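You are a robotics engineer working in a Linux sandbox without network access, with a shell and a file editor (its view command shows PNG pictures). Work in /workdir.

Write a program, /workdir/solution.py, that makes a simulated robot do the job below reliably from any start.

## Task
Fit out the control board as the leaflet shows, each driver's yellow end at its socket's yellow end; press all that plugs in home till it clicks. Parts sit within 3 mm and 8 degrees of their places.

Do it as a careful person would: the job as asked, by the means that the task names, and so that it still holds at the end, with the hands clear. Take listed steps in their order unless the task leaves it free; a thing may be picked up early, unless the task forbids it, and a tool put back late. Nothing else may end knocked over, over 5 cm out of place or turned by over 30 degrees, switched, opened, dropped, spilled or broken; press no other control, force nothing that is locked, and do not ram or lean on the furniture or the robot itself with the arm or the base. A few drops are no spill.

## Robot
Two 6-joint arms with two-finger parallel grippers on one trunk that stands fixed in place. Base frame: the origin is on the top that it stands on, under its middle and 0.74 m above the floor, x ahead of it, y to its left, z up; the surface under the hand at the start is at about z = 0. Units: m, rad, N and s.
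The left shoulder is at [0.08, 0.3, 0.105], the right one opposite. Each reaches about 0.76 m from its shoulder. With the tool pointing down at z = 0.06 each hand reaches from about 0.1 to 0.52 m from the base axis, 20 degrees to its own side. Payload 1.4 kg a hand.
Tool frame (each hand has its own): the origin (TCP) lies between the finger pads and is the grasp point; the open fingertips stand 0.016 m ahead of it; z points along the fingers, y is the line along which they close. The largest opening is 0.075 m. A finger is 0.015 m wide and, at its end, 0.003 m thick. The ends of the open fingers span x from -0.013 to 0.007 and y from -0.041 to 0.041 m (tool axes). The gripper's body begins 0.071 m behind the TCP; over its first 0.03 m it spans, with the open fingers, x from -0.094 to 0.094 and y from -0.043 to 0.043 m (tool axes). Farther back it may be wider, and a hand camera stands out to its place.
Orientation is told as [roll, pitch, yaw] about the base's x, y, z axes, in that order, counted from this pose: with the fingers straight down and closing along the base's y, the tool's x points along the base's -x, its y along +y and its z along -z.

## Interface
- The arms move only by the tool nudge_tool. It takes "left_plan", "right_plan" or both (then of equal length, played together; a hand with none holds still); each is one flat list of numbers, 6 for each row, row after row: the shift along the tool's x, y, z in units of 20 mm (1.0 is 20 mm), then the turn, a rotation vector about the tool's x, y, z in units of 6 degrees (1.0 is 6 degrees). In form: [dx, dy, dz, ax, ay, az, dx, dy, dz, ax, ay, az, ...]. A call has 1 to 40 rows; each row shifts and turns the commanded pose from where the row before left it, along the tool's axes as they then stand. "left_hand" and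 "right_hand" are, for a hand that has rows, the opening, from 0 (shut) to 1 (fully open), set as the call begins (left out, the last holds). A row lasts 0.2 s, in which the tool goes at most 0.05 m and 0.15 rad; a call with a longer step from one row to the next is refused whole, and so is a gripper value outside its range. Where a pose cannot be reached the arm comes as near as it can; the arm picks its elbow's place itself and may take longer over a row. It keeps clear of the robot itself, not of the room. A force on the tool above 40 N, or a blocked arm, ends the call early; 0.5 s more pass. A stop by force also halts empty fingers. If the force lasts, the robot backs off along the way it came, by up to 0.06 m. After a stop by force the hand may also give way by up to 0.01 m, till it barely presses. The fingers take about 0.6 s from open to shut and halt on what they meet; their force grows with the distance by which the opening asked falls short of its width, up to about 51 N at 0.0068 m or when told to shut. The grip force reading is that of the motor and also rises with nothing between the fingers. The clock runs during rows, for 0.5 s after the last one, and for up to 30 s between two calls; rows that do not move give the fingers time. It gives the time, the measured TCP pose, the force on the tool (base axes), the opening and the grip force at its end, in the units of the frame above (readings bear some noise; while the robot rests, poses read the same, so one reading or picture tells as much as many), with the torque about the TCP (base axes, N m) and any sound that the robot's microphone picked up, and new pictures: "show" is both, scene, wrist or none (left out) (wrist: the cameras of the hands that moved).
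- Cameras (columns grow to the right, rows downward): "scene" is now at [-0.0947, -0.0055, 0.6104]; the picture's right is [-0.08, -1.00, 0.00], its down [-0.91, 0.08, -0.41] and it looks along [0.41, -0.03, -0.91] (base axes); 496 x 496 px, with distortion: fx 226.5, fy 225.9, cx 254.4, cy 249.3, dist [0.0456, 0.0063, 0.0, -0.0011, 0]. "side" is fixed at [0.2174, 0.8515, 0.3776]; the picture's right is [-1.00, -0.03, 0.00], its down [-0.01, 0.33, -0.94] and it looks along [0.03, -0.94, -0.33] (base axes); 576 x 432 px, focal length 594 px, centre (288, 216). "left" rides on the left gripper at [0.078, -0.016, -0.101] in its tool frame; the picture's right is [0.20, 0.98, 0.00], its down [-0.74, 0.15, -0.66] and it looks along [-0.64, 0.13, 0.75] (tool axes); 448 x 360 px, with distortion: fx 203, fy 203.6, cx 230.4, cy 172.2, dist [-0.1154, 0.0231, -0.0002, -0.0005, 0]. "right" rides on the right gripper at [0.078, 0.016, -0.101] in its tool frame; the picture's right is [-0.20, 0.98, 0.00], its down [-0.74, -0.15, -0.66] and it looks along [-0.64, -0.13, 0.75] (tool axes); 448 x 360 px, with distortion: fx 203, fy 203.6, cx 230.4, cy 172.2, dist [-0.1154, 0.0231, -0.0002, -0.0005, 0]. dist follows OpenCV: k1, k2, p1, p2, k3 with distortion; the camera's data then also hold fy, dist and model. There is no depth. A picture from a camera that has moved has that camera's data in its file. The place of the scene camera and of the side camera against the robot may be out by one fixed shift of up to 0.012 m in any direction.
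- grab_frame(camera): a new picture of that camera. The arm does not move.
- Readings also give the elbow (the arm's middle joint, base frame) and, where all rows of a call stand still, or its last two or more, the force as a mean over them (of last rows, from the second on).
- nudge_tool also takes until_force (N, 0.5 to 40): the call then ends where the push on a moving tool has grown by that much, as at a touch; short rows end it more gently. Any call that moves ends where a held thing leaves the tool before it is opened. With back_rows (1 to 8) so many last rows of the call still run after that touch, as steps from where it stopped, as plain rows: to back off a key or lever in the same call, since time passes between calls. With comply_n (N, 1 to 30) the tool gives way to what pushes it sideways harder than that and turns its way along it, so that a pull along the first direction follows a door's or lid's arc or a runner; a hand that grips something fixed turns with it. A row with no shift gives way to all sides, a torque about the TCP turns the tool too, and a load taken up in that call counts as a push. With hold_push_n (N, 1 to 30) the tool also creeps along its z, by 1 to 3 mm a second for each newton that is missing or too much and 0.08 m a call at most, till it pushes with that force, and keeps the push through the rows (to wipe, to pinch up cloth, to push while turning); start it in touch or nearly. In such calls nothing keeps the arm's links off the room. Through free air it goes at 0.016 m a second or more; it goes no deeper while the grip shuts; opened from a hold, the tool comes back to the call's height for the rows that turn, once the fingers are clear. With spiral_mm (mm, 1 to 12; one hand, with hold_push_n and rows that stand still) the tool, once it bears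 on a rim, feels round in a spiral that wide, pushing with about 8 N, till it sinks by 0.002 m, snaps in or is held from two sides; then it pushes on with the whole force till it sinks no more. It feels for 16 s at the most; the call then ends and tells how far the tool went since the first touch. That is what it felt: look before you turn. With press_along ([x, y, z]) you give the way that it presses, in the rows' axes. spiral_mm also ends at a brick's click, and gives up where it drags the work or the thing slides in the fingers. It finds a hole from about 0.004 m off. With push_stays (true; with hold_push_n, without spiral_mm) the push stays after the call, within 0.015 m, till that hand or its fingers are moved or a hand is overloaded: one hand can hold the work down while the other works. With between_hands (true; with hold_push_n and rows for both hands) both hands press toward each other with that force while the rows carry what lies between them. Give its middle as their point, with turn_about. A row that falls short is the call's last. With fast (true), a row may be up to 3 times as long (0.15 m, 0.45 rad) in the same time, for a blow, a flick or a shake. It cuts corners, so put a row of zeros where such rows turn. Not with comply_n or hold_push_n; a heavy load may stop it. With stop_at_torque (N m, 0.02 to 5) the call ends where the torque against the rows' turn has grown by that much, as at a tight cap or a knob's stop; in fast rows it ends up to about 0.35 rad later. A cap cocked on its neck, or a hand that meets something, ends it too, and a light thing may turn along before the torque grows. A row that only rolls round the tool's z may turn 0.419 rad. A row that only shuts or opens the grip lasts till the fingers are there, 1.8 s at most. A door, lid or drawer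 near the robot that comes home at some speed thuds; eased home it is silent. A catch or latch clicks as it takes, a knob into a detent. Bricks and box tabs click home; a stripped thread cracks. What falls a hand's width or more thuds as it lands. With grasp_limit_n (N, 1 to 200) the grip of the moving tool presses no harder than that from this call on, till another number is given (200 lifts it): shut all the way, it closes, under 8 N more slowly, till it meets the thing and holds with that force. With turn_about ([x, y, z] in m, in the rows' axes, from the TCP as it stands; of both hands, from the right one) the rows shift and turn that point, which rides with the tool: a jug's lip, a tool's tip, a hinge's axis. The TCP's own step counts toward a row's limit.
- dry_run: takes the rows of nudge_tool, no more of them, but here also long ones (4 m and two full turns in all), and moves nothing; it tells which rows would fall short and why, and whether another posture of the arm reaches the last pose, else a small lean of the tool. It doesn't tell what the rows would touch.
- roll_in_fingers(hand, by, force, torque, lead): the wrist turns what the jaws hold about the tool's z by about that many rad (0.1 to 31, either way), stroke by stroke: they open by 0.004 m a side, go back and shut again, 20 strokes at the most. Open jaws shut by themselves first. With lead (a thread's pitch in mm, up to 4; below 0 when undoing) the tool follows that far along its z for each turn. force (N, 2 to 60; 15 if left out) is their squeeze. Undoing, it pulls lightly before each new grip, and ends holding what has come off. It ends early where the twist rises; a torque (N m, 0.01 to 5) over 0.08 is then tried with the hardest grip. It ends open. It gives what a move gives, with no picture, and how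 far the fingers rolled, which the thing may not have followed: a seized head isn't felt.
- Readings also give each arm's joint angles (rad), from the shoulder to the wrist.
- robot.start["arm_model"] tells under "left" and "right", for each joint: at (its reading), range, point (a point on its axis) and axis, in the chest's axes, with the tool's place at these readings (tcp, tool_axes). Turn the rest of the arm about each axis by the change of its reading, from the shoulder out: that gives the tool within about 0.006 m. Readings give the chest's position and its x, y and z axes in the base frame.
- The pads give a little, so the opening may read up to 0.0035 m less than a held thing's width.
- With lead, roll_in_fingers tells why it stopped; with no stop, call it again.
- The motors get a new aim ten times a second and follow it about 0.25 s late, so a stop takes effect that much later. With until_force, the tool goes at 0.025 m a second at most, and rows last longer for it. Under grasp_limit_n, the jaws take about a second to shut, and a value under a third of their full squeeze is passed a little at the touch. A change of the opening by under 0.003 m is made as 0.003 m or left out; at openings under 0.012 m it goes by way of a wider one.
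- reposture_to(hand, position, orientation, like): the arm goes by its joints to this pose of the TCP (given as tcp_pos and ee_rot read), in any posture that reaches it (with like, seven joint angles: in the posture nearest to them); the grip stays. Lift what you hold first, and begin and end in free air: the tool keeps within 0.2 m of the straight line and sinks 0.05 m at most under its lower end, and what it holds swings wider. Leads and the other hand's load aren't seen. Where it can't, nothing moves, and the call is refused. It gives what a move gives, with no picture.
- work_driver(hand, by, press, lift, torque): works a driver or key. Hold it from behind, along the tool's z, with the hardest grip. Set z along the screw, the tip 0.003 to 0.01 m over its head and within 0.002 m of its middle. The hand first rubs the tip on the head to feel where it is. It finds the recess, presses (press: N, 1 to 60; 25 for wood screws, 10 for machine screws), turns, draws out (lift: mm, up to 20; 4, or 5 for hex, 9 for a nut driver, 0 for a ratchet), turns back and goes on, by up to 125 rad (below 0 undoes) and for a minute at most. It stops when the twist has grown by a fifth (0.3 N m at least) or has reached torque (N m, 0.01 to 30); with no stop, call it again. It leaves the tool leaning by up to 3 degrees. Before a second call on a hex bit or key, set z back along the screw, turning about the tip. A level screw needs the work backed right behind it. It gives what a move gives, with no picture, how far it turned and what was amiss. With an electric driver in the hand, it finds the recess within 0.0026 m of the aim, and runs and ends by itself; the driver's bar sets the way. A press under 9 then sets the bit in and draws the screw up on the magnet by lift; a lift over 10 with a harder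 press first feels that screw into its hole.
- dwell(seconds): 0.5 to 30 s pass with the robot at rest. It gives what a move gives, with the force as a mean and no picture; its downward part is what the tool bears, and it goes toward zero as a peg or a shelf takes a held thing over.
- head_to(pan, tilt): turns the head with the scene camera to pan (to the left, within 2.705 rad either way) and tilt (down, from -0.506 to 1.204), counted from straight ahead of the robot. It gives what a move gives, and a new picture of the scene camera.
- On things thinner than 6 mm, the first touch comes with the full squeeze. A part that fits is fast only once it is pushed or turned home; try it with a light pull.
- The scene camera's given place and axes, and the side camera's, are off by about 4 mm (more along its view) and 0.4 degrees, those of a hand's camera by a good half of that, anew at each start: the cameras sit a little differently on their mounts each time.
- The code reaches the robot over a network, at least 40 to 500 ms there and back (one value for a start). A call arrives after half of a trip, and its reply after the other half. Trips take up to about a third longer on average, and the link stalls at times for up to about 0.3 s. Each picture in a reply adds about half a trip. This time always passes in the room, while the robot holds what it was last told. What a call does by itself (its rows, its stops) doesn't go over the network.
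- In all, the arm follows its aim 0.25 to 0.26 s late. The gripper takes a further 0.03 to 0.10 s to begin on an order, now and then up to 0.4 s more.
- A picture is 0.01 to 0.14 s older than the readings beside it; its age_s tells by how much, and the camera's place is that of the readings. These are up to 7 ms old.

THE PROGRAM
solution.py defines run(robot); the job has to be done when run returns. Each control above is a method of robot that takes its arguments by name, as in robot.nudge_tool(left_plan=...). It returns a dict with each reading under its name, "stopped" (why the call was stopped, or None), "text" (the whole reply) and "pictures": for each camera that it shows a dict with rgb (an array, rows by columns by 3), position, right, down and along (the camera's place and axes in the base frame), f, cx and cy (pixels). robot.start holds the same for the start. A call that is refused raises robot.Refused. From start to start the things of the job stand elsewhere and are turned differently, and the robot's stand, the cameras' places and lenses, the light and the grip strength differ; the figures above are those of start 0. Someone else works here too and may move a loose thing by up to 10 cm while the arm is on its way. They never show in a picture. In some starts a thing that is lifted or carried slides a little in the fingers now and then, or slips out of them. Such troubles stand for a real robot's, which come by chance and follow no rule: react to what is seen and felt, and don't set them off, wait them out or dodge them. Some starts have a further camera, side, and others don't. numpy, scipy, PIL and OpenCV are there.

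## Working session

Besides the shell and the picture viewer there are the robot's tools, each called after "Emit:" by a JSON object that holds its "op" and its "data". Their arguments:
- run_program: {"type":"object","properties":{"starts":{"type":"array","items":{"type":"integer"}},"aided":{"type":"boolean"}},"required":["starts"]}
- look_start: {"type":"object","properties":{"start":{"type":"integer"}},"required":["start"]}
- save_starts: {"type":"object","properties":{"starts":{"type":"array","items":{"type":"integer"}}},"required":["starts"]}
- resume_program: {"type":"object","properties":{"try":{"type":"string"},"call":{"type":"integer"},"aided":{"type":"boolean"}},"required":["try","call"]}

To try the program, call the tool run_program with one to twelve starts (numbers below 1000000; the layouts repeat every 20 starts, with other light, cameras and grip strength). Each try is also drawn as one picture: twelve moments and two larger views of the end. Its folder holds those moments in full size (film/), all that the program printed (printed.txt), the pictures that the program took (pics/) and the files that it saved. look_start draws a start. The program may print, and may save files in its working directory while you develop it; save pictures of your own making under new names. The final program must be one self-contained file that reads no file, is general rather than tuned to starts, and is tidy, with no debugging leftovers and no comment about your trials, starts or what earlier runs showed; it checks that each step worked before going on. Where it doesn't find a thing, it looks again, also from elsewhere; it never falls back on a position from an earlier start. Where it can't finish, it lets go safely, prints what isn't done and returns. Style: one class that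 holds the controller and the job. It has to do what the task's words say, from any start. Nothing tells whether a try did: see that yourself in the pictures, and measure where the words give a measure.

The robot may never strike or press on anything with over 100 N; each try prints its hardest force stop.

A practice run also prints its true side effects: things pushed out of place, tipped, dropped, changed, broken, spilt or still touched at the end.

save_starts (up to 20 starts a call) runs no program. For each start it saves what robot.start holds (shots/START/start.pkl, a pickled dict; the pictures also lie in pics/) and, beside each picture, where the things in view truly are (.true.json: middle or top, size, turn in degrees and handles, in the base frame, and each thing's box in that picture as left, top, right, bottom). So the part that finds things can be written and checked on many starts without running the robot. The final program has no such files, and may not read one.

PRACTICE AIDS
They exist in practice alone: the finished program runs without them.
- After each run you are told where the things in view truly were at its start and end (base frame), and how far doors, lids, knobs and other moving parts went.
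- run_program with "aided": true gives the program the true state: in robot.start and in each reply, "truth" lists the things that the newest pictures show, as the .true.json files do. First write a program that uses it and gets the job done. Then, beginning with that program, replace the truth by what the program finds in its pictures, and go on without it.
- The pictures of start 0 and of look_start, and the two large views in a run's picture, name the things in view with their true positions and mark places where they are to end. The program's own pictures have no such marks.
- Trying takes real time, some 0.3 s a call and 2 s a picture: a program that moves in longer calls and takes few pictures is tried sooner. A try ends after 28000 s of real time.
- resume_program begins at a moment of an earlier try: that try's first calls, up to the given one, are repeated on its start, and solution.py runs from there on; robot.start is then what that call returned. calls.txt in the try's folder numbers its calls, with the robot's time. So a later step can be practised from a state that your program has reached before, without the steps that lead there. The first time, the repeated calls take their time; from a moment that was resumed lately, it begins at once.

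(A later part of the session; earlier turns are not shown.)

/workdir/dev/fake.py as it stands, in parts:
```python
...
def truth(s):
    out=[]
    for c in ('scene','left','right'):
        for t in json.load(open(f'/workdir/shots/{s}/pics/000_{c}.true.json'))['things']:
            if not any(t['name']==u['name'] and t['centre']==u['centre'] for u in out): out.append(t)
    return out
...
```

```bash
cd /workdir; cat src/g_survey.py src/h_parts.py
```

```text
from f_motion import *

GROUNDS = [PAINT[name] for name in ('wood', 'grain', 'ply', 'paper')]
ON_TABLE = scatter([0.01, 0.01, 1e-4], [5e-4, 5e-4, 0.05])
PLAN_X, PLAN_Y = np.meshgrid(*map(np.arange, PLAN_LOW, PLAN_HIGH, [PLAN_CELL] * 2))


class Job(Job):
    # ------------------------------------------------------------ looking round

    def snap(self, name):
        """A new picture from a camera at rest."""
        if name == 'scene':
            return self.view_of(name, self.robot.grab_frame(camera=name)['pictures'][name])
        return self.view_of(name, self.nudge(name, show='wrist')['pictures'][name])

    def plan(self, views, height, paints, grounds=GROUNDS):
        return plan_of([(view, self.camera(view)) for view in views], height, paints, grounds)

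    def find_board(self, view):
        """Searches a whole picture for the control board; tells whether it was found."""
        paints, before = ['pcb', 'black', 'yellow', 'case'], self.board.X
        plan = self.plan([self.masked(view, things=[self.leaflet])], 0.043, paints)
        for _, X in plan_search(plan, self.board.shape, paints, np.arange(60) * np.pi / 30)[:4]:
            self.place(self.board, X, ON_TABLE)
            if self.sight_large(self.board, view):
                return True
        self.board.X = before
        return False

    def sight_board(self, view):
        """Measures the control board in a picture aimed at it, and searches for it if it has been moved."""
        if self.sight_large(self.board, view):
            return
        self.log('board lost')
        if not (self.find_board(self.snap('scene')) and self.sight_large(self.board, view) or self.find_board(view)):
            raise Setback('the control board is not where it was')

    def find_leaflet(self, view):
        plan = np.clip(3 * self.plan([self.masked(view, self.leaflet)], 0, ['paper'], GROUNDS[:3]), -1, 1)
        plan[PLAN_X < self.board.X[0, 3] + 0.06] = 0
        found = plan_search(np.concatenate([plan, -plan], -1), LEAFLET_FOOT, ['paper', 'wood'], np.radians(np.arange(-20, 21, 2)))
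        self.place(self.leaflet, shifted(found[0][1], -0.008 * X_AXIS), 0)

    def from_above(self, hand, spot):
        """A picture of a spot on the table from well above."""
        self.viewpoint(hand, np.array([*spot, 0.035]), 0.22, 0.32, lambda side, far: 4 * (1 - side[:, 2]) + 3 * far)
        return self.snap(hand)

    def overview(self, hand):
        """Pictures that cover a hand's side of the table; the arm is calibrated on the control board meanwhile."""
        views = [self.from_above(hand, self.board.X[:2, 3])]
        self.sight_board(views[0])
        for x, out in ((0.2, 0.17), (0.42, 0.2), (0.42, 0.38), (0.22, 0.38)):
            views.append(self.from_above(hand, (x, self.board.X[1, 3] + SIDE[hand] * out)))
            self.sight_large(self.board, views[-1])
        return [self.masked(view, things=[self.board, self.leaflet]) for view in views]

    def find_tray(self, hand, views):
        """Finds a parts board by its pink holders."""
        tray = self.trays[hand]
        plan = self.plan(views, 0.018, ['pink', 'ply'], [PAINT[name] for name in ('wood', 'grain', 'paper', 'orange', 'scarlet')])
        plan[..., 0] = 4 * np.maximum(plan[..., 0] - np.maximum(plan[..., 1], 0), -0.2)
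        plan[..., 1] = 0.3 * np.clip(plan[..., 1], -0.3, 0.3)
        plan[SIDE[hand] * (PLAN_Y - self.board.X[1, 3]) < 0] = 0
        found = plan_search(plan, tray.shape, ['pink', 'ply'], np.radians(np.arange(-120, -59, 2)))
        self.place(tray, found[0][1], ON_TABLE)

    def fence_in(self, tall):
        """Keeps the arms over the table, and above a height while it is unknown what stands there."""
        y = self.board.X[1, 3] / MM
        walls = [block((-300, 900), (y - 900, y - 640), (0, 900)), block((-300, 900), (y + 640, y + 900), (0, 900))]
        self.fences = [(solid(walls + [block((130, 800), (-900, 900), (-10, tall / MM))]), np.eye(4))]

    def first_look(self):
        """Sets the cameras' colours and finds the control board and the leaflet."""
        for name in ('scene', *HANDS):
            self.balance(name, self.robot.start['pictures'][name])
        scene = self.view_of('scene', self.robot.start['pictures']['scene'])
        self.find_board(scene)
        self.find_leaflet(scene)

    def survey(self):
        """Pictures of the whole table, in which the parts boards are found."""
        self.fence_in(0.065)
        for hand in HANDS:
            self.rest(hand)
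        sweep = [self.masked(self.snap('scene'), things=[self.board, self.leaflet])]
        for hand in HANDS:
            views = self.overview(hand)
            mean = dict(self.reply['pictures'][hand], rgb=np.mean([view.rgb for view in views], 0) / self.gains[hand])
            self.sight_fingers(self.view_of(hand, mean))
            self.find_tray(hand, views + sweep[:1])
            for view in views:
                self.sight_large(self.trays[hand], view)
            sweep += views
            self.rest(hand)
        self.fence_in(0)
        return sweep
from g_survey import *

SIGNS = dict(blue=1, red=1, scarlet=1, green=1, orange=1, purple=1, yellow=1, black=0.5, ivory=0.25)
QUARTER_TURNS = turn_of((spin(Z_AXIS, np.arange(4)[:, None] * np.pi / 2) @ facing(np.r_[np.eye(3), -np.eye(3)])).reshape(-1, 3, 3))
UNKNOWN_THING = solid([block((-14, 14), (-14, 14), (0, 45))])
BEDS = [PAINT[name] for name in ('wood', 'grain', 'ply', 'pink')]


def foreground(view):
    signs = np.clip(evidence(view.rgb, list(SIGNS), BEDS) - 0.5, 0, 1) * np.array([*SIGNS.values()], F32)
    return signs.max(-1) * view.open


def lying(shape, X):
    """How like a pose is to one in which the shape usually lies, from 0 to 1."""
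    return max(0, (shape.ups @ X[2, :3]).max()) ** 20


def alike(a, b):
    return a.shape is b.shape and any(norm(turn_of((inv(a.X) @ b.X @ twin)[:3, :3])) < 0.5 for twin in a.shape.twins)


def distinct(ideas):
    """The best idea of each sort, the best first."""
    ideas = sorted(ideas, key=lambda idea: -idea.value)
    return [idea for k, idea in enumerate(ideas) if not any(alike(idea, better) for better in ideas[:k])]


class Job(Job):
    # ------------------------------------------------------------ finding the parts

    def shot(self, view, spot, thing=None, radius=0.028):
        into = inv(self.camera(view))
        return Record(view=view, into=into, others=self.others(view, thing), grain=carry(into, spot)[2] / view.lens.f / MM,
                      grounds=[*grounds_round(view, carry(into, spot), radius), PAINT['pink']])

    def centred(self, views, spot):
        """The middle of what all pictures show near a spot."""
        steps = np.arange(-0.03, 0.031, 0.003)
        grid = np.stack(np.meshgrid(spot[0] + steps, spot[1] + steps, steps + 0.031), -1).reshape(21, -1, 3)
        mass = 1
        for view in views:
            px = pixels(view.lens, carry(inv(self.camera(view)), grid)).astype(F32)
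            mass = mass * (0.02 + cv2.remap(blur(np.minimum(foreground(view), 0.7), 1), px, None, cv2.INTER_LINEAR))
        for _ in range(6):
            weight = mass * np.exp(-(norm(grid - spot) / 0.02) ** 2)
            spot = np.tensordot(weight, grid) / weight.sum()
        return spot

    def worth(self, shots, shape, poses, reach=0):
        """The evidence for a shape in mm2 a picture, and the poses shifted to where it is best."""
        total, moved = 0, []
        for shot, X in zip(shots, poses):
            Y, value, _ = merit(shot.view, shape, shot.into @ X, shot.others, shot.grounds, reach)
            total += value * shot.grain ** 2
            moved.append(inv(shot.into) @ Y)
        return total / len(shots), moved

    def placed(self, shots, shape, X):
        """An idea of what lies where: a turned shape, shifted onto the pictures."""
        value, poses = self.worth(shots, shape, [X] * len(shots), 5)
        middles = carry(np.array(poses), shape.middle)
        rays = unit(middles - [inv(shot.into)[:3, 3] for shot in shots])
        across = 1.02 * np.eye(3) - rays[:, :, None] * rays[:, None]
        middle = np.linalg.solve(across.sum(0), np.einsum('nij,nj->i', across, middles))
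        return Record(value=value * len(shots) + 150 * lying(shape, X), shape=shape, X=shifted(poses[0], middle - middles[0]))

    def refined(self, shots, idea, softs=(1.2,) * 4 + (0.5,) * 3 + (0,) * 4, flat=False):
        """An idea fitted closely, and rated by its colours, its edges and how flat it lies."""
        shape, X, edges = idea.shape, idea.X, 0
        if flat:
            up = X[:3, :3] @ shape.ups[np.argmax(shape.ups @ X[2, :3])]
            X = twist(np.r_[0, 0, 0, np.cross(up, Z_AXIS)], carry(X, shape.middle)) @ X
        X, poses, cov = align_all(shots, shape, X, softs, 0.002 if flat else 0.4)
        for shot, Y in zip(shots, poses):
            middle = carry(shot.into @ Y, shape.middle)
            fit = compare(shot.view, shape, shot.into @ Y, shot.others, middle, 0)
            edges += fit.edges * shot.grain if fit else 0
        colour = self.worth(shots, shape, poses)[0]
        return Record(value=colour * len(shots) + 0.4 * edges + 150 * lying(shape, X), shape=shape, X=X, colour=colour, edges=edges)

    def recognise(self, views, spot, shapes):
        """What lies at the spot, and by how much that idea beats any other."""
        spot = self.centred(views, spot)
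        shots = [self.shot(view, spot) for view in views]
        ideas = [self.placed(shots, shape, inv(shot.into) @ X) for shape in shapes for shot in shots[-2:]
                 for X in guesses(shot.view, shape, carry(shot.into, spot), shot.grounds, shot.into[:3, 2], 3)]
        ideas = distinct([self.refined(shots, idea) for idea in distinct(ideas)[:5]])
        best = ideas[0]
        turned = [self.placed(shots, shape, best.X @ twist(np.r_[0, 0, 0, turn], shape.core))
                  for shape in shapes if shape.kind == best.shape.kind for turn in QUARTER_TURNS]
        ideas = distinct(ideas + [self.refined(shots, idea) for idea in distinct(turned)[:7] if not alike(idea, best)])
        ideas = distinct(ideas + [self.refined(shots, ideas[0], [0.5] * 3 + [0] * 7, flat) for flat in (False, True)])
        ideas[0].lead = ideas[0].value - max([0] + [idea.value for idea in ideas[1:]])
        ideas[0].ideas = ideas
        return ideas[0]

    def lay(self, part, X):
        """Takes a part to lie at a pose, at the height at which it rests on what is under it."""
        floors = joined([walls_of(TABLE, np.eye(4))] + [[w[:1] for w in walls_of(t.shape, t.X)] for t in self.trays.values()])
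        lifts = np.arange(-0.003, 0.0061, 0.00025)
        clear = clearance(floors, carry(X, part.shape.verts) + lifts[:, None, None] * Z_AXIS) > -0.0001
        rests = clear[-1] and not clear[0]
        self.place(part, shifted(X, rests * lifts[clear.argmax()] * Z_AXIS),
                   scatter([0.002, 0.002, 0.0005 if rests else 0.002], np.array([0.04, 0.04, 0.06]) * min(1, 0.04 / part.shape.radius)))

    def find_bridge(self, bridge, views):
        """Finds the bridge, however it lies, in pictures from above."""
        shape, paints = bridge.shape, ['grey', 'black']
        plan = self.plan(views, 0.033, paints, BEDS) * self.area()[..., None]
        found = [plan_search(plan, shape, paints, np.arange(45) * np.pi / 22.5, spin(X_AXIS, roll))[0][1]
                 for roll in np.arange(5) * np.pi / 4]
        spot = np.median(carry(np.array(found), shape.middle), 0)
        shots = [Record(view=view, into=inv(self.camera(view)), others=self.others(view, bridge), grounds=BEDS, grain=1)
                 for view in views]
        shots = sorted(shots, key=lambda shot: -self.worth([shot], shape, found[:1], 10)[0])[:3]
        ideas = [self.refined(shots, self.placed(shots, shape, shifted(X, 0.004 * Z_AXIS)), [3] * 5 + [1.5] * 5 + [0.5] * 5)
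                 for X in found]
        best = max(ideas, key=lambda idea: idea.value)
        self.log('bridge', [int(i.value) for i in ideas], best.X[:3, 3], best.X[2, :3])
        if best.value > 1000:
            self.lay(bridge, best.X)

    def area(self):
        """The cells of the plan where parts may lie."""
        return (PLAN_X > 0.125) & (PLAN_X < 0.6) & (abs(PLAN_Y - self.board.X[1, 3]) < 0.56)

    def blobs(self, views):
        """Spots where the pictures show something unknown, the clearest first."""
        maps, strength, height, spots = [foreground(view) for view in views], 0, 0, []
        for level in (0.005, 0.015, 0.025, 0.04):
            total, weight = 0, 0.5
            for view, signs in zip(views, maps):
                px, shown = plan_pixels(view, self.camera(view), level)
                total, weight = total + cv2.remap(signs, px, None, cv2.INTER_LINEAR) * shown, weight + shown
            mean = blur((total / weight).astype(F32), 1.3) * self.area()
            height, strength = np.where(mean > strength, level, height), np.maximum(mean, strength)
        peaks = np.flatnonzero((strength == cv2.dilate(strength, np.ones((9, 9), np.uint8))) & (strength > 0.05))
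        peaks = peaks[np.argsort(-strength.flat[peaks])]
        return [spot for spot in np.c_[PLAN_X.flat[peaks], PLAN_Y.flat[peaks], height.flat[peaks]] if self.vacant(spot)]

    def vacant(self, spot):
        """Whether a spot lies clear of all that is known, the parts boards aside."""
        known = [walls_of(t.shape, self.where(t)) for t in self.things if t.X is not None and t not in self.trays.values()]
        return clearance(joined(known), spot + np.outer([0, 0.008], Z_AXIS)) > 0.008

    def hand_for(self, spot):
        return HANDS[int(spot[1] < 0)]

    def identify(self, spot):
        """Looks at a spot from several sides till it is clear which of the missing parts lies there, and how."""
        hand, views, sides, idea = self.hand_for(spot), [], [], None
        missing = {id(part.shape): part for part in self.parts if part.X is None and part.shape.kind != 'bridge'}

        def cost(side, far):
            if not sides:
                return 1.5 * (1 - side[:, 2]) + 8 * far
            total = 3 * np.maximum((side @ np.array(sides).T).max(1) - 0.55, 0) + 4 * np.maximum(0.5 - side[:, 2], 0) + 8 * far
            return total - (abs(side @ idea.X[:3, 0]) if idea else 0)

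        self.rest(OTHER[hand])
        for _ in range(4):
            sides.append(self.viewpoint(hand, spot, 0.11, 0.19, cost))
            views.append(self.snap(hand))
            for thing in (self.board, self.trays[hand]):
                self.sight_large(thing, views[-1])
            view = self.masked(views[-1], things=[t for t in self.things if t not in self.trays.values()])
            seen = carry(inv(self.camera(view)), spot)
            near = crop(foreground(view), window_of(view.lens, seen[None], 0.022 * view.lens.f / seen[2]))
            if near.sum() * (seen[2] / view.lens.f / MM) ** 2 < 25:
                return
            if len(views) > 1:
                idea = self.recognise(views, spot, [part.shape for part in missing.values()])
                self.log('idea', spot * 1e3, len(views), idea.shape.kind, idea.shape.colour, int(idea.value), int(idea.lead), idea.X[2, :3])
                if idea.value < 90 * len(views):
                    return
                spot = carry(idea.X, idea.shape.middle)
                if idea.lead > 120 and idea.value > 200 * len(views):
                    break
        if idea.value > 120 * len(views):
            self.lay(missing[id(idea.shape)], idea.X)

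    def find_parts(self):
        """Looks over the table for the parts whose place is not known."""
        views, bridge = self.survey(), self.parts[-1]
        if bridge.X is None:
            self.find_bridge(bridge, views)
        known = [t for t in self.things if t not in self.trays.values()]
        spots, fences = self.blobs([self.masked(view, things=known) for view in views])[:24], self.fences
        self.log('spots', len(spots))
        while spots and any(part.X is None for part in self.parts[:-1]):
            spot = spots.pop(0)
            self.fences = fences + [(UNKNOWN_THING, pose(p=other * [1, 1, 0])) for other in spots[:12] if norm(other - spot) > 0.03]
            try:
                self.identify(spot)
            except Setback as trouble:
                self.log('identify', trouble)
            spots = [other for other in spots if self.vacant(other)]
        self.fences = fences
```

```bash
cd /workdir; cat src/i_grasps.py; cat dev/rec.py dev/fake.py dev/tfake.py dev/mont.py dev/t23.py
```

```text
from h_parts import *

SLACK, LEAST_OPENING = 0.006, 0.013


def grasps_of(shape):
    """Ways to hold a part: the tool's pose in its frame, the width, the middle and the area of the contact."""
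    low, high = shape.corners.min(1), shape.corners.max(1)
    cell, rows = max(MM, shape.radius / 50), []
    for axis in (1, 2) if shape.kind == 'bridge' else (0, 1):
        y = np.eye(3)[axis]
        steps = [np.arange(a + cell / 2, b, cell) if k != axis else [0] for k, (a, b) in enumerate(zip(low.min(0), high.max(0)))]
        points = np.stack(np.meshgrid(*steps), -1).reshape(-1, 3)
        inside = (((points[:, None] > low) & (points[:, None] < high)) | (y > 0)).all(-1)
        faces = np.array([np.where(inside, reach, -1).max(1) for reach in (high[:, axis], -low[:, axis])])
        body = inside[:, low[:, 2] >= 0].any(1)
        for z in spin(y, np.arange(24) * np.pi / 12) @ np.roll(y, 1):
            for R in (np.c_[np.cross(way, z), way, z] for way in (y, -y)):
                P = points @ R
                (x0, _, z0), x1 = P[body].min(0), P[body, 0].max()
                if shape.kind == 'bridge':
                    z0 = P[body & (abs(points[:, 0]) < 0.02), 2].min()
                across, depth = np.meshgrid(np.linspace(-1, 1, 5) * min((x1 - x0) / 4, 0.02), [3.5, 4.5, 6, 8, 10.5, 14, 19])
                origins = np.c_[across.ravel() + (x0 + x1) / 2, np.zeros(depth.size), z0 + depth.ravel() * MM] - TIP
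                x, back = P[:, 0] - origins[:, :1], TIP[2] - (P[:, 2] - origins[:, 2:])
                under = (back > 0) & (x < 0.0068) & (x > -0.0034 - 0.89 * back)
                reach = np.where(under, faces[:, None], -1).max(-1)
                touch = (under & body & (back < 0.023) & (x > -0.014)) & (faces[:, None] > reach[..., None] - 0.0012)
                area = touch.sum(-1).min(0) * (cell / MM) ** 2
                for k in np.flatnonzero((area > 22) & (reach.sum(0) < 0.06)):
                    offset = y * (reach[0, k] - reach[1, k]) / 2
                    rows.append((pose(R, R @ origins[k] + offset), reach[:, k].sum(), points[touch[:, k].all(0) | touch[0, k]].mean(0) + offset, area[k]))
    G, width, contact, area = map(np.array, zip(*rows))
    return Record(G=G, width=width, contact=contact, cost=25 / area + 10 * abs(contact[:, 0]) * (shape.kind == 'bridge'))


def some(grasps, which, extra=0):
    """A choice of grasps, with more cost."""
    return Record(**{key: values[which] + (extra if key == 'cost' else 0) for key, values in vars(grasps).items()})


def backed(M, distance):
    return M @ pose(p=-distance * Z_AXIS)


def wide_of(width):
    return np.maximum(width + SLACK, LEAST_OPENING)


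def pinch_cost(room, enough):
    """The cost of passing something with little room."""
    return np.maximum(1 - room / enough, 0) ** 2


class Job(Job):
    # ------------------------------------------------------------ choosing how to hold a part

    def grasps(self, shape):
        if shape.grasps is None:
            shape.grasps = grasps_of(shape)
        return shape.grasps

    def beam(self, grasps, count):
        """Cheap grasps of many sorts."""
        return some(grasps, np.argsort(grasps.cost + 0.6 * self.rng.random(len(grasps.cost)))[:count])

    def workable(self, hand, grasps, X, lift, lean, walls):
        """The grasps that a hand can reach and leave at a part's pose and carry off by a lift; with their cost there."""
        M = X @ grasps.G
        q, reach = self.joints(hand, np.array([M, backed(M, 0.035), shifted(M, lift)]))
        tilt, reach = np.arccos(np.clip(-M[:, 2, 2], -1, 1)), reach.min(0)
        keep = (reach > 0.06) & (tilt < lean)
        grasps, q, M = some(grasps, keep, (tilt ** 2 + pinch_cost(reach, 0.25))[keep]), q[0, keep], M[keep]
        if not keep.any():
            return grasps
        opening = wide_of(grasps.width)[:, None, None]
        room = self.room(hand, q, walls, opening, False, 0.006)
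        aside = self.room(hand, self.joints(hand, shifted(M, 0.004 * Z_AXIS))[0], walls, opening, False, 0.006)
        keep = room > -0.0015
        return some(grasps, keep, (0.7 * pinch_cost(aside, 0.004) + 0.5 * pinch_cost(room, 0.0008))[keep])

    def picks(self, hand, part):
        return self.workable(hand, self.grasps(part.shape), self.where(part), 0.04 * Z_AXIS, 1.0, self.walls(None, [part]))

    def fittings(self, hand, part, step, grasps):
        """The grasps with which a hand can plug a part in, each with the seat, in the board's frame, that it leads to."""
        found, walls = [], self.walls(None, [part])
        for twin in step.shape.twins[:1 if step.shape.kind == 'stick' else 2]:
            X = self.board.X @ step.seat @ twin
            fits = self.workable(hand, grasps, X, (step.shape.plug + 0.02) * unit(X[:3, 2] + Z_AXIS), 0.75, walls)
            fits.cost += 0.6 * fits.cost + 60 * norm(fits.contact[:, :2])
            fits.seat = np.broadcast_to(step.seat @ twin, fits.G.shape)
            found.append(vars(fits))
        return Record(**{key: np.concatenate([fits[key] for fits in found]) for key in found[0]})

    def pass_costs(self, giver, given, taken):
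        """For each pair of grasps: the cost of passing the part from the one to the other."""
        rel = inv(given.G)[:, None] @ taken.G
        cost, balls = np.full(rel.shape[:2], np.inf), self.close_balls[OTHER[giver]]
        planes, corners = walls_of(hand_shape(giver, 0, SLACK), np.eye(4))
        pairs = np.argwhere(rel[..., 2, 2] < 0.35)
        for a, b in (chunk.T for chunk in np.array_split(pairs, len(pairs) // 200 + 1) if len(chunk)):
            points = carry(rel[a, b], balls.points + balls.sides * (taken.width[b, None, None] + SLACK / 2))
            body = clearance((planes[12:], corners[12:]), points[:, balls.radii > 0], 0.004, 0.01)
            points[..., 1] = abs(points[..., 1]) - given.width[a, None] / 2
            room = np.minimum(body, clearance((planes[6:12], corners[6:12]), points, balls.radii, 0.006))
            cost[a, b] = np.where(room > 0.0005, 1 + 2.5 * pinch_cost(room, 0.005), np.inf)
        return cost

    def best_plan(self, part, step):
        """The cheapest chain of (hand, grasp) that takes a part from where it is to its seat, and its cost."""
        every, plans = self.grasps(part.shape), []
        ends = {hand: self.beam(self.fittings(hand, part, step, every), 120) for hand in HANDS}
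        starts = {part.holder: self.as_held(part)} if part.holder else {hand: self.picks(hand, part) for hand in HANDS}
        for passes in range(3):
            for hand, first in starts.items():
                if not len(first.cost) or passes + first.cost.min() > min([np.inf] + [plan.cost for plan in plans]) - 0.5 * passes:
                    continue
                hands = [(hand, OTHER[hand])[k % 2] for k in range(passes + 1)]
                layers = [self.beam(first, 120), self.beam(every, 200)][:passes] + [ends[hands[-1]]] if passes else [
                    self.fittings(hand, part, step, first)]
                if not len(layers[-1].cost):
                    continue
                total, back = layers[0].cost, []
                for giver, given, taken in zip(hands, layers, layers[1:]):
                    sums = total[:, None] + self.pass_costs(giver, given, taken) + taken.cost
                    total, back = sums.min(0), [sums.argmin(0)] + back
                chosen = [total.argmin()]
                for links in back:
                    chosen.insert(0, links[chosen[0]])
                plans.append(Record(cost=total.min(), hands=hands, grasps=[some(*pair) for pair in zip(layers, chosen)]))
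        return min(plans, key=lambda plan: plan.cost, default=Record(cost=np.inf))

    def as_held(self, part):
        return Record(G=inv(part.X)[None], width=part.grasp.width[None], contact=part.grasp.contact[None],
                      cost=np.array([part.grasp.firm]))
import os; os.environ["OPENBLAS_NUM_THREADS"]="1"
import sys,pickle,time; sys.path[:0]=['/workdir/src','/workdir/dev']
import numpy as np
np.set_printoptions(precision=2,suppress=True,linewidth=200)
class Recorder:
    def __init__(s,robot):
        s.robot=robot; s.start=robot.start; s.Refused=robot.Refused; s.f=open('log.pkl','wb'); s.n=0; s.put('start',{},robot.start)
    def put(s,*a): pickle.dump(a,s.f); s.f.flush()
    def __getattr__(s,name):
        def call(**kw):
            r=getattr(s.robot,name)(**kw); s.n+=1; s.put(name,kw,r); return r
        return call
def load(run):
    out=[]
    with open(f'/workdir/runs/{run}/log.pkl','rb') as f:
        while True:
            try: out.append(pickle.load(f))
            except Exception: return out
def logger(j,name='notes.txt'):
    f=open(name,'w')
    def log(*w): print('%.0f'%j.reply.get('time_s',0),getattr(j.robot,'n',0),*[np.round(x,2) if isinstance(x,(float,np.ndarray,np.floating)) else x for x in w],file=f,flush=True)
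    j.log=log
def save(j,path):
    d={k:v for k,v in vars(j).items() if k not in('robot','log','lenses')}; d['reply']={k:v for k,v in j.reply.items() if k!='pictures'}
    S=[(t.shape,t.shape.stencils) for t in j.things]
    for sh,_ in S: sh.stencils=None
    pickle.dump(d,open(path,'wb'))
    for sh,st in S: sh.stencils=st
def restore(cls,path,robot=None):
    j=cls(); vars(j).update(pickle.load(open(path,'rb'))); j.robot=robot; j.lenses={}; return j
class Replay:
    """Feeds recorded replies back, from call number first on."""
    class Refused(Exception): pass
    class End(BaseException): pass
    def __init__(s,run,first=0): s.L=load(run); s.start=s.L[0][2]; s.n=first
    def __getattr__(s,name):
        def call(**kw):
            s.n+=1
            if s.n>=len(s.L) or s.L[s.n][0]!=name or set(s.L[s.n][1])!=set(kw): raise Replay.End(s.n)
            return s.L[s.n][2]
        return call
"""Kinematic stand-in for the robot, drawn with my own models."""
from rec import *
from e_filter import *
import json,copy
def truth(s):
    out=[]
    for c in ('scene','left','right'):
        for t in json.load(open(f'/workdir/shots/{s}/pics/000_{c}.true.json'))['things']:
            if not any(t['name']==u['name'] and t['centre']==u['centre'] for u in out): out.append(t)
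    return out
class Fake:
    class Refused(Exception): pass
    def __init__(s,n,seed=0):
        st=pickle.load(open(f'/workdir/shots/{n}/start.pkl','rb')); s.st=st; s.rng=np.random.default_rng(seed); s.t=0; s.calls=0; s.pics=0
        s.j=j=Job(); j.setup(Record(start=st)); j.things=[]; s.aim={h:tool_reading(st,h) for h in HANDS}
        for h in HANDS: j.state[FIRST[h]+OFFSET]=s.rng.normal(size=6)*.015; j.state[FIRST[h]+MOUNT]=s.rng.normal(size=6)*.002
        def add(name,shape,X): t=Record(name=name,shape=shape,X=X,holder=None,cells=np.arange(0)); j.things.append(t); return t
        fz=['red','blue','green']; lf=False
        for t in truth(n):
            c=np.array(t['centre']); Rz=spin(Z_AXIS,np.radians(t['yaw'])); X=pose(Rz,[*c[:2],0]); nm=t['name']
            if nm=='control board': s.board=add(nm,board_shape(),X); yb=c[1]
            elif nm=='leaflet': lf=add(nm,solid([wedge((0,0,193,-210,210),(267,186,195,-210,210),'paper')]),X@pose(spin(Z_AXIS,np.pi/2),[0,-.0965,0]))
            elif nm=='parts board': add(nm,parts_board_shape('left' if t['size'][0]<.23 else 'right'),X)
            else:
                sh={'axis':lambda:driver_shape('blue'),'extr':lambda:driver_shape('red'),'blad':lambda:fuse_shape(fz.pop().replace('red','scarlet')),'bed ':relay_shape,'radi':radio_shape,'memo':stick_shape,'fan ':bridge_shape}[nm[:4]]()
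                tl=np.radians(t['tilt']); R=Rz@(spin(X_AXIS,tl) if nm[:4] in('memo','fan ') or t['tilt']>150 else spin(Y_AXIS,tl))
                if nm[:4]=='memo': R=Rz@spin(X_AXIS,tl)
                add(nm,sh,pose(R,c-R@sh.middle))
        if not lf: add('leaflet',solid([wedge((0,0,193,-210,210),(267,186,195,-210,210),'paper')]),pose(p=[s.board.X[0,3]+.16,yb+.05,0]))
        s.start=s.reply(('scene',)+HANDS)
    def picture(s,name):
        s.pics+=1; j=s.j; p=dict(s.st['pictures'][name]); v=j.view_of(name,p); C=j.camera(v); lens=v.lens; win=np.array([(0,0),lens.size])
        shapes=[(t.shape,j.where(t)) for t in j.things]+j.arm_shapes('left')+j.arm_shapes('right')
        img=np.zeros((lens.size[1]*2,lens.size[0]*2,3),F32)+PAINT['wood']; best=np.zeros(img.shape[:2],F32)
        for sh,X in shapes:
            w=window_of(lens,carry(inv(C)@X,sh.verts),30)
            if np.diff(w,axis=0).min()<1: continue
            k,n=render(lens,w,sh,inv(C)@X); m=n>crop(best,w,2)
            up=[1,1]+[.72+.28*([-X[2,0],X[2,0],-X[2,1],X[2,1],-X[2,2],X[2,2],0][q[1]]) for q in sh.keys[2:]]
            col=sh.colours*np.array(up,F32)[:,None]; col[1]=50; crop(img,w,2)[m]=col[k[m]]; crop(best,w,2)[m]=n[m]
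        p['rgb']=np.clip(blur(halved(img),.6)+s.rng.normal(size=v.rgb.shape)*2,0,255).astype(np.uint8)
        if name!='scene':
            G=tool_at(name,j.q[name])@j.mounts[name]; p.update(position=G[:3,3],right=G[:3,0],down=G[:3,1],along=G[:3,2])
        return p
    def reply(s,show=(),**more):
        r=dict(stopped=None,text='',time_s=s.t,pictures={n:s.picture(n) for n in show})
        for h in HANDS:
            M=tool_at(h,s.j.q[h]); R=M[:3,:3]@DOWN
            r.update({h+'_tcp_pos':M[:3,3],h+'_ee_rot':[np.arctan2(R[2,1],R[2,2]),-np.arcsin(R[2,0]),np.arctan2(R[1,0],R[0,0])],h+'_gripper_width':s.j.opening[h],
                      h+'_contact_force':[0,0,0],h+'_gripper_force':40 if any(t.holder==h for t in s.j.things) else 0})
        r.update(more); return r
    def grab_frame(s,camera): return dict(pictures={camera:s.picture(camera)})
    def fingers(s,h,w):
        j=s.j; M=j.tool(h)
        for t in j.things:
            if getattr(t.shape,'skin',None) is None: continue
            X=inv(M)@j.where(t); P=carry(X,t.shape.skin); P=P[(P[:,2]<.0152)&(P[:,2]>-.02)&(P[:,0]<.007)&(P[:,0]>-.0053+(P[:,2]-.0137)*.89)&(abs(P[:,1])<j.opening[h]/2+.002)]
            if len(P) and np.ptp(P[:,1])>w:
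                if not any(u.holder==OTHER[h] for u in [t]): X[1,3]-=(P[:,1].max()+P[:,1].min())/2
                t.also=t.holder if t.holder not in(None,h) else getattr(t,'also',None); t.X,t.holder=X,h; j.opening[h]=np.ptp(P[:,1])-.001; return
            if t.holder==h: t.X,t.holder=j.where(t),None
        j.opening[h]=w
    def nudge_tool(s,show=None,**kw):
        s.calls+=1; moved=[]
        for h in HANDS:
            if h+'_plan' not in kw: continue
            rows=np.reshape(kw[h+'_plan'],(-1,6)); moved.append(h); s.t+=.2*len(rows)+.7
            assert 1<=len(rows)<=40 and norm(rows[:,:3]).max()<=2.5 and norm(rows[:,3:]).max()*np.radians(6)<=.15,(len(rows),norm(rows[:,:3]).max(),norm(rows[:,3:]).max())
            if h+'_hand' in kw: s.fingers(h,kw[h+'_hand']*.075)
            for r in rows:
                s.aim[h]=s.aim[h]@pose(rot(r[3:]*np.radians(6)),r[:3]*.02); q,room=joints_for(h,s.aim[h])
                if room<-.03: print('FAKE: out of reach',h,q,room); s.aim[h]=tool_at(h,s.j.q[h]); break
                s.j.q[h]=q
        return s.reply({'wrist':moved,'both':moved+['scene'],'scene':['scene']}.get(show,()))
import sys,os; sys.path[:0]=['/workdir/dev','/workdir']
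from fake import *
import solution
os.makedirs('/tmp/fk',exist_ok=True); os.chdir('/tmp/fk')
for n in sys.argv[1:]:
    r=Fake(int(n)); r.start['truth']=truth(int(n)); solution.run(r); print(n,'sim',r.t,r.calls,r.pics)
import sys,pickle,cv2,numpy as np
def mont(ims,cols,path,labels=None):
    h=max(i.shape[0] for i in ims); w=max(i.shape[1] for i in ims)
    out=np.zeros((h*((len(ims)+cols-1)//cols),w*cols,3),np.uint8)
    for k,i in enumerate(ims):
        i=np.ascontiguousarray(i[...,::-1]).astype(np.uint8)
        if labels: cv2.putText(i,str(labels[k]),(2,13),0,0.45,(0,0,0),3); cv2.putText(i,str(labels[k]),(2,13),0,0.45,(0,255,255),1)
        out[k//cols*h:k//cols*h+i.shape[0],k%cols*w:k%cols*w+i.shape[1]]=i
    cv2.imwrite(path,out)
def zoom(im,f): return cv2.resize(im,None,fx=f,fy=f,interpolation=cv2.INTER_CUBIC)
def overlay(j,v,things=None,f=2,window=None,hands=True):
    from d_vision import render,inv,crop
    lens=v.lens; w=np.array([(0,0),lens.size]) if window is None else window
    im=cv2.resize(np.clip(crop(v.rgb,w),0,255).astype(np.uint8),None,fx=f,fy=f,interpolation=cv2.INTER_CUBIC); C=inv(j.camera(v))
    for t in things or j.things:
        if t.X is None or t.name=='leaflet': continue
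        k,_=render(lens,w,t.shape,C@j.where(t),j.others(v,t)); k=cv2.resize(k,im.shape[1::-1],interpolation=cv2.INTER_NEAREST)
        e=np.zeros(k.shape,bool); e[1:]|=(k[1:]!=k[:-1])&(k[1:]!=1)&(k[:-1]!=1); e[:,1:]|=(k[:,1:]!=k[:,:-1])&(k[:,1:]!=1)&(k[:,:-1]!=1)
        im[e]=im[e]*.35+np.array((0,255,255))*.65
    return im
from rec import *
from i_grasps import *
import glob
cv2.setNumThreads(1)
for s in sys.argv[1:]:
    j=restore(Job,glob.glob(f'runs/012_start{s}/job_*.pkl')[0]); j.close_balls={h:hand_balls(h,(.004,.016,.05)) for h in HANDS}; out=[]; t0=time.process_time()
    for p in j.parts:
        p.shape.grasps=None
        if p.X is not None: j.lay(p,p.X)
    for step,part in zip(j.steps,j.parts):
        if part.X is not None:
            P=j.best_plan(part,step)
            if np.isfinite(P.cost):
                tl=lambda X,g:int(np.degrees(np.arccos(-(X@g.G)[2,2])))
                out.append('%s:%.1f %s %d/%d'%(step.name[:3],P.cost,''.join(h[0].upper()+'xyz'[abs(g.G[:3,1]).argmax()] for h,g in zip(P.hands,P.grasps)),tl(part.X,P.grasps[0]),tl(j.board.X@P.grasps[-1].seat,P.grasps[-1])))
            else: out.append(step.name[:3]+':NONE picks %s'%[len(j.picks(h,part).cost) for h in HANDS])
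        j.place(part,step.seat,0,'board')
    print(s,' | '.join(out),'%ds'%(time.process_time()-t0),flush=True)
```

View /workdir/start0/pics/000_scene.png

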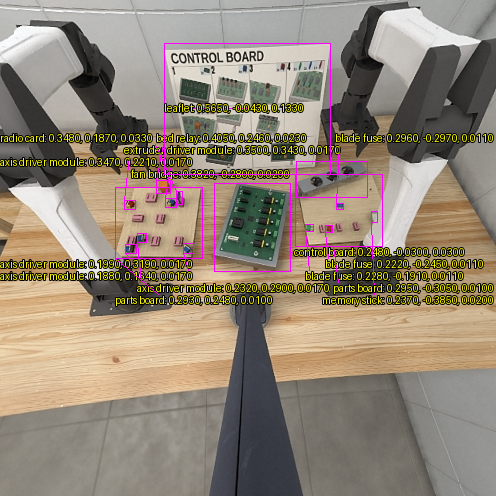

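```bash
cd /workdir; ls runs; ls runs/012_start0 | head -20; cat runs/012_start0/notes.txt | cut -c1-200 | tail -40; tail -5 runs/012_start0/calls.txt | cut -c1-300; python3 - <<'E'
import sys; sys.path[:0]=['dev']
from fake import *
for t in truth(0): print(t)
E
```

```text
002_start1
003_start0
004_start0
005_start0
005_start2
005_start4
006_start0
007_start0
007_start3
008_start0
008_start3
009_start0
009_start16
009_start18
009_start3
009_start7
009_start9
010_start3
010_start7
010_start9
011_start1
011_start12
011_start13
011_start18
011_start19
011_start5
011_start9
012_start0
012_start1
012_start2
012_start3
012_start4
012_start5
012_start6
012_start7
012_start8
012_start9
calls.txt
film
film.png
job_112.pkl
log.pkl
notes.txt
pics
printed.txt
solution.py
  230.  483.  416.  465.  386.  492.  380.  465.  350.  465.  368.  483. -151.  582. -313.]
64 29 large control board left doubt 1.49 agree 8 37 cost 1.15 miss [-2.93  0.82  0.21 -1.33 -7.08 -7.13] chi 3.78
64 29 large parts board left doubt 3.0 agree 4 6 cost 0.96 miss [ 1.3  -1.06 -0.62 -5.04  2.37 -1.24] chi 5.76
64 29 idea [411. 242.  15.] 2 relay orange 4122 426 [-1.    0.02  0.  ]
81 34 large parts board right doubt 3.26 agree 3 5 cost 0.81 miss [-1.41  0.54 -0.1  -2.35  1.83 -4.37] chi 1.45
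81 34 idea [ 297. -298.   15.] 2 fuse blue 1152 459 [1.   0.01 0.06]
88 36 large parts board right doubt 3.6 agree 5 7 cost 0.68 miss [-0.23 -0.77  0.34  1.11 -1.47 -1.69] chi 0.53
93 38 large control board right doubt 1.76 agree 24 37 cost 0.86 miss [ 0.92 -1.63 -0.58  4.78  0.42  5.57] chi 1.76
93 38 large parts board right doubt 1.69 agree 3 5 cost 0.5 miss [-0.4  -0.47 -0.28 -0.05 -0.73 -1.2 ] chi 6.81
93 38 idea [ 222. -250.    5.] 2 fuse scarlet 1267 468 [ 1.   -0.01  0.04]
103 41 large parts board left doubt 3.64 agree 4 8 cost 0.8 miss [ 1.88 -1.37  0.62  1.92  4.1   2.81] chi 4.9
109 43 large control board left doubt 1.97 agree 28 36 cost 1.13 miss [-0.25 -0.27  0.15  2.81 -0.58 -2.2 ] chi 1.23
109 43 idea [348. 215.  15.] 2 driver blue 1194 402 [ 1.    0.01 -0.04]
122 47 idea [351. 338.  15.] 2 driver red 1320 478 [ 1.   -0.   -0.07]
129 49 large parts board left doubt 3.28 agree 5 9 cost 0.76 miss [-0.45  0.38  0.65 -1.5  -2.48  1.18] chi 2.4
135 51 large control board left doubt 2.36 agree 13 15 cost 0.95 miss [ 0.14  0.47  0.88 -0.85 -0.13  1.65] chi 1.04
135 51 idea [348. 191.  40.] 2 radio purple 468 468 [ 0. -0.  1.]
146 54 large control board right doubt 2.52 agree 32 36 cost 0.81 miss [ 0.75 -0.61  0.07  1.57  1.33 -0.54] chi 0.83
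151 56 large control board right doubt 4.08 agree 7 9 cost 0.63 miss [ 0.88  1.07  0.44 -0.97 -0.46  2.49] chi 0.96
151 56 idea [ 228. -190.    5.] 2 fuse green 1125 477 [ 1.   -0.01  0.07]
164 61 large control board left doubt 1.92 agree 7 36 cost 1.11 miss [ 1.2  -5.56 -1.95  8.75 -1.49  8.91] chi 14.54
164 61 large parts board left doubt 2.16 agree 5 11 cost 1.15 miss [-0.43 -1.4  -0.55  1.46  1.72 -6.33] chi 5.05
164 61 idea [198. 323.  25.] 2 driver blue 1496 675 [ 1.   -0.   -0.07]
173 63 large control board left doubt 2.06 agree 27 37 cost 0.87 miss [-1.72  1.7  -0.02 -3.13 -3.51 -1.81] chi 3.73
177 65 large control board left doubt 2.35 agree 17 35 cost 0.97 miss [ 0.42  1.75  0.13 -2.26 -1.68  2.78] chi 3.13
177 65 idea [180. 167.  15.] 2 driver blue 1564 746 [ 1.   -0.02 -0.04]
193 69 large control board left doubt 1.16 agree 24 37 cost 0.95 miss [-0.77 -2.57 -1.01  5.65  0.41 -6.2 ] chi 5.96
193 69 large parts board left doubt 1.91 agree 5 9 cost 0.76 miss [-0.05 -0.33 -0.06 -1.18  0.9  -1.95] chi 1.01
193 69 idea [228. 299.  15.] 2 driver blue 1060 461 [ 1.   -0.   -0.05]
205 72 large parts board right doubt 2.69 agree 5 8 cost 0.73 miss [-0.65 -1.13 -0.76  1.64 -0.96 -0.77] chi 2.47
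210 74 large control board right doubt 2.52 agree 13 12 cost 0.75 miss [-1.03 -0.83  0.31  1.1  -1.72 -1.22] chi 1.62
210 74 idea [ 390. -196.   25.] 2 stick ivory 149 64 [ 0. -1. -0.]
221 77 large control board left doubt 2.45 agree 8 36 cost 0.99 miss [ 0.22  2.44 -0.07 -1.99 -0.14  3.14] chi 5.21
228 79 idea [471.  59.  40.] 2 stick ivory 145 144 [-0.01 -1.    0.05]
237 82 large control board right doubt 2.21 agree 12 14 cost 0.92 miss [ 0.47 -1.84 -0.87  7.3  -0.11  1.02] chi 2.4
237 82 large parts board right doubt 1.48 agree 4 9 cost 0.65 miss [-0.35 -0.64 -0.38  2.14 -0.44  1.95] chi 2.38
242 85 idea [ 111. -310.   40.] 2 stick ivory 122 122 [ 0.05  0.99 -0.13]
262 94 large control board left doubt 2.41 agree 11 26 cost 0.93 miss [-0.67 -0.45 -1.35  1.63 -0.31 -0.64] chi 3.79
262 94 large parts board left doubt 1.42 agree 5 9 cost 0.72 miss [ 0.88  0.23 -0.31  0.1  -0.95  1.71] chi 4.44
294 109 idea [ 483. -151.   40.] 2 stick ivory 5 3 [ 0.86  0.01 -0.5 ]
108 292.8 s nudge_tool
109 293.6 s nudge_tool
110 300.2 s nudge_tool
111 301.1 s nudge_tool
112 305.1 s nudge_tool
{'name': 'control board', 'centre': [0.248, -0.03, 0.03], 'size': [0.25, 0.17, 0.06], 'yaw': 163.0, 'tilt': 0, 'foot_top_z': [0.0, 0.06], 'box': [214, 183, 290, 271]}
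{'name': 'fan bridge', 'centre': [0.382, -0.28, 0.029], 'size': [0.22, 0.046, 0.04], 'yaw': -72.0, 'tilt': 0, 'foot_top_z': [0.009, 0.049], 'box': [296, 161, 367, 197]}
{'name': 'axis driver module', 'centre': [0.199, 0.319, 0.017], 'size': [0.015, 0.02, 0.022], 'yaw': 88.0, 'tilt': 93, 'foot_top_z': [0.008, 0.025], 'box': [125, 244, 136, 253]}
{'name': 'axis driver module', 'centre': [0.347, 0.221, 0.017], 'size': [0.015, 0.02, 0.022], 'yaw': -110.0, 'tilt': 93, 'foot_top_z': [0.008, 0.025], 'box': [165, 198, 176, 207]}
{'name': 'axis driver module', 'centre': [0.188, 0.164, 0.017], 'size': [0.015, 0.02, 0.022], 'yaw': 136.0, 'tilt': 93, 'foot_top_z': [0.008, 0.025], 'box': [183, 243, 193, 253]}
{'name': 'axis driver module', 'centre': [0.232, 0.29, 0.017], 'size': [0.015, 0.02, 0.022], 'yaw': 90.0, 'tilt': 93, 'foot_top_z': [0.008, 0.025], 'box': [137, 233, 146, 242]}
{'name': 'extruder driver module', 'centre': [0.35, 0.343, 0.017], 'size': [0.015, 0.02, 0.022], 'yaw': -101.0, 'tilt': 93, 'foot_top_z': [0.008, 0.025], 'box': [124, 200, 135, 209]}
{'name': 'blade fuse', 'centre': [0.222, -0.245, 0.011], 'size': [0.005, 0.019, 0.02], 'yaw': 73.0, 'tilt': 87, 'foot_top_z': [0.008, 0.015], 'box': [325, 225, 332, 232]}
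{'name': 'blade fuse', 'centre': [0.296, -0.297, 0.011], 'size': [0.005, 0.019, 0.02], 'yaw': 169.0, 'tilt': 87, 'foot_top_z': [0.008, 0.015], 'box': [336, 203, 343, 209]}
{'name': 'blade fuse', 'centre': [0.228, -0.191, 0.011], 'size': [0.005, 0.019, 0.02], 'yaw': -109.0, 'tilt': 87, 'foot_top_z': [0.008, 0.015], 'box': [305, 224, 313, 231]}
{'name': 'bed relay', 'centre': [0.405, 0.246, 0.023], 'size': [0.028, 0.028, 0.034], 'yaw': 2.0, 'tilt': 90, 'foot_top_z': [0.009, 0.037], 'box': [156, 180, 170, 193]}
{'name': 'radio card', 'centre': [0.348, 0.187, 0.033], 'size': [0.006, 0.025, 0.038], 'yaw': -95.0, 'tilt': 0, 'foot_top_z': [0.014, 0.052], 'box': [176, 191, 182, 204]}
{'name': 'memory stick', 'centre': [0.237, -0.385, 0.02], 'size': [0.018, 0.009, 0.052], 'yaw': -90.0, 'tilt': 90, 'foot_top_z': [0.015, 0.024], 'box': [371, 211, 377, 222]}
{'name': 'parts board', 'centre': [0.295, -0.305, 0.01], 'size': [0.25, 0.24, 0.02], 'yaw': -90.0, 'tilt': 0, 'foot_top_z': [0.0, 0.02], 'box': [295, 174, 382, 246]}
{'name': 'parts board', 'centre': [0.293, 0.248, 0.01], 'size': [0.21, 0.24, 0.02], 'yaw': -95.0, 'tilt': 0, 'foot_top_z': [0.0, 0.02], 'box': [115, 187, 202, 258]}
{'name': 'leaflet', 'centre': [0.565, -0.043, 0.133], 'size': [0.42, 0.193, 0.265], 'yaw': -91.0, 'tilt': 0, 'foot_top_z': [0.0, 0.265], 'box': [164, 43, 330, 174]}
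```

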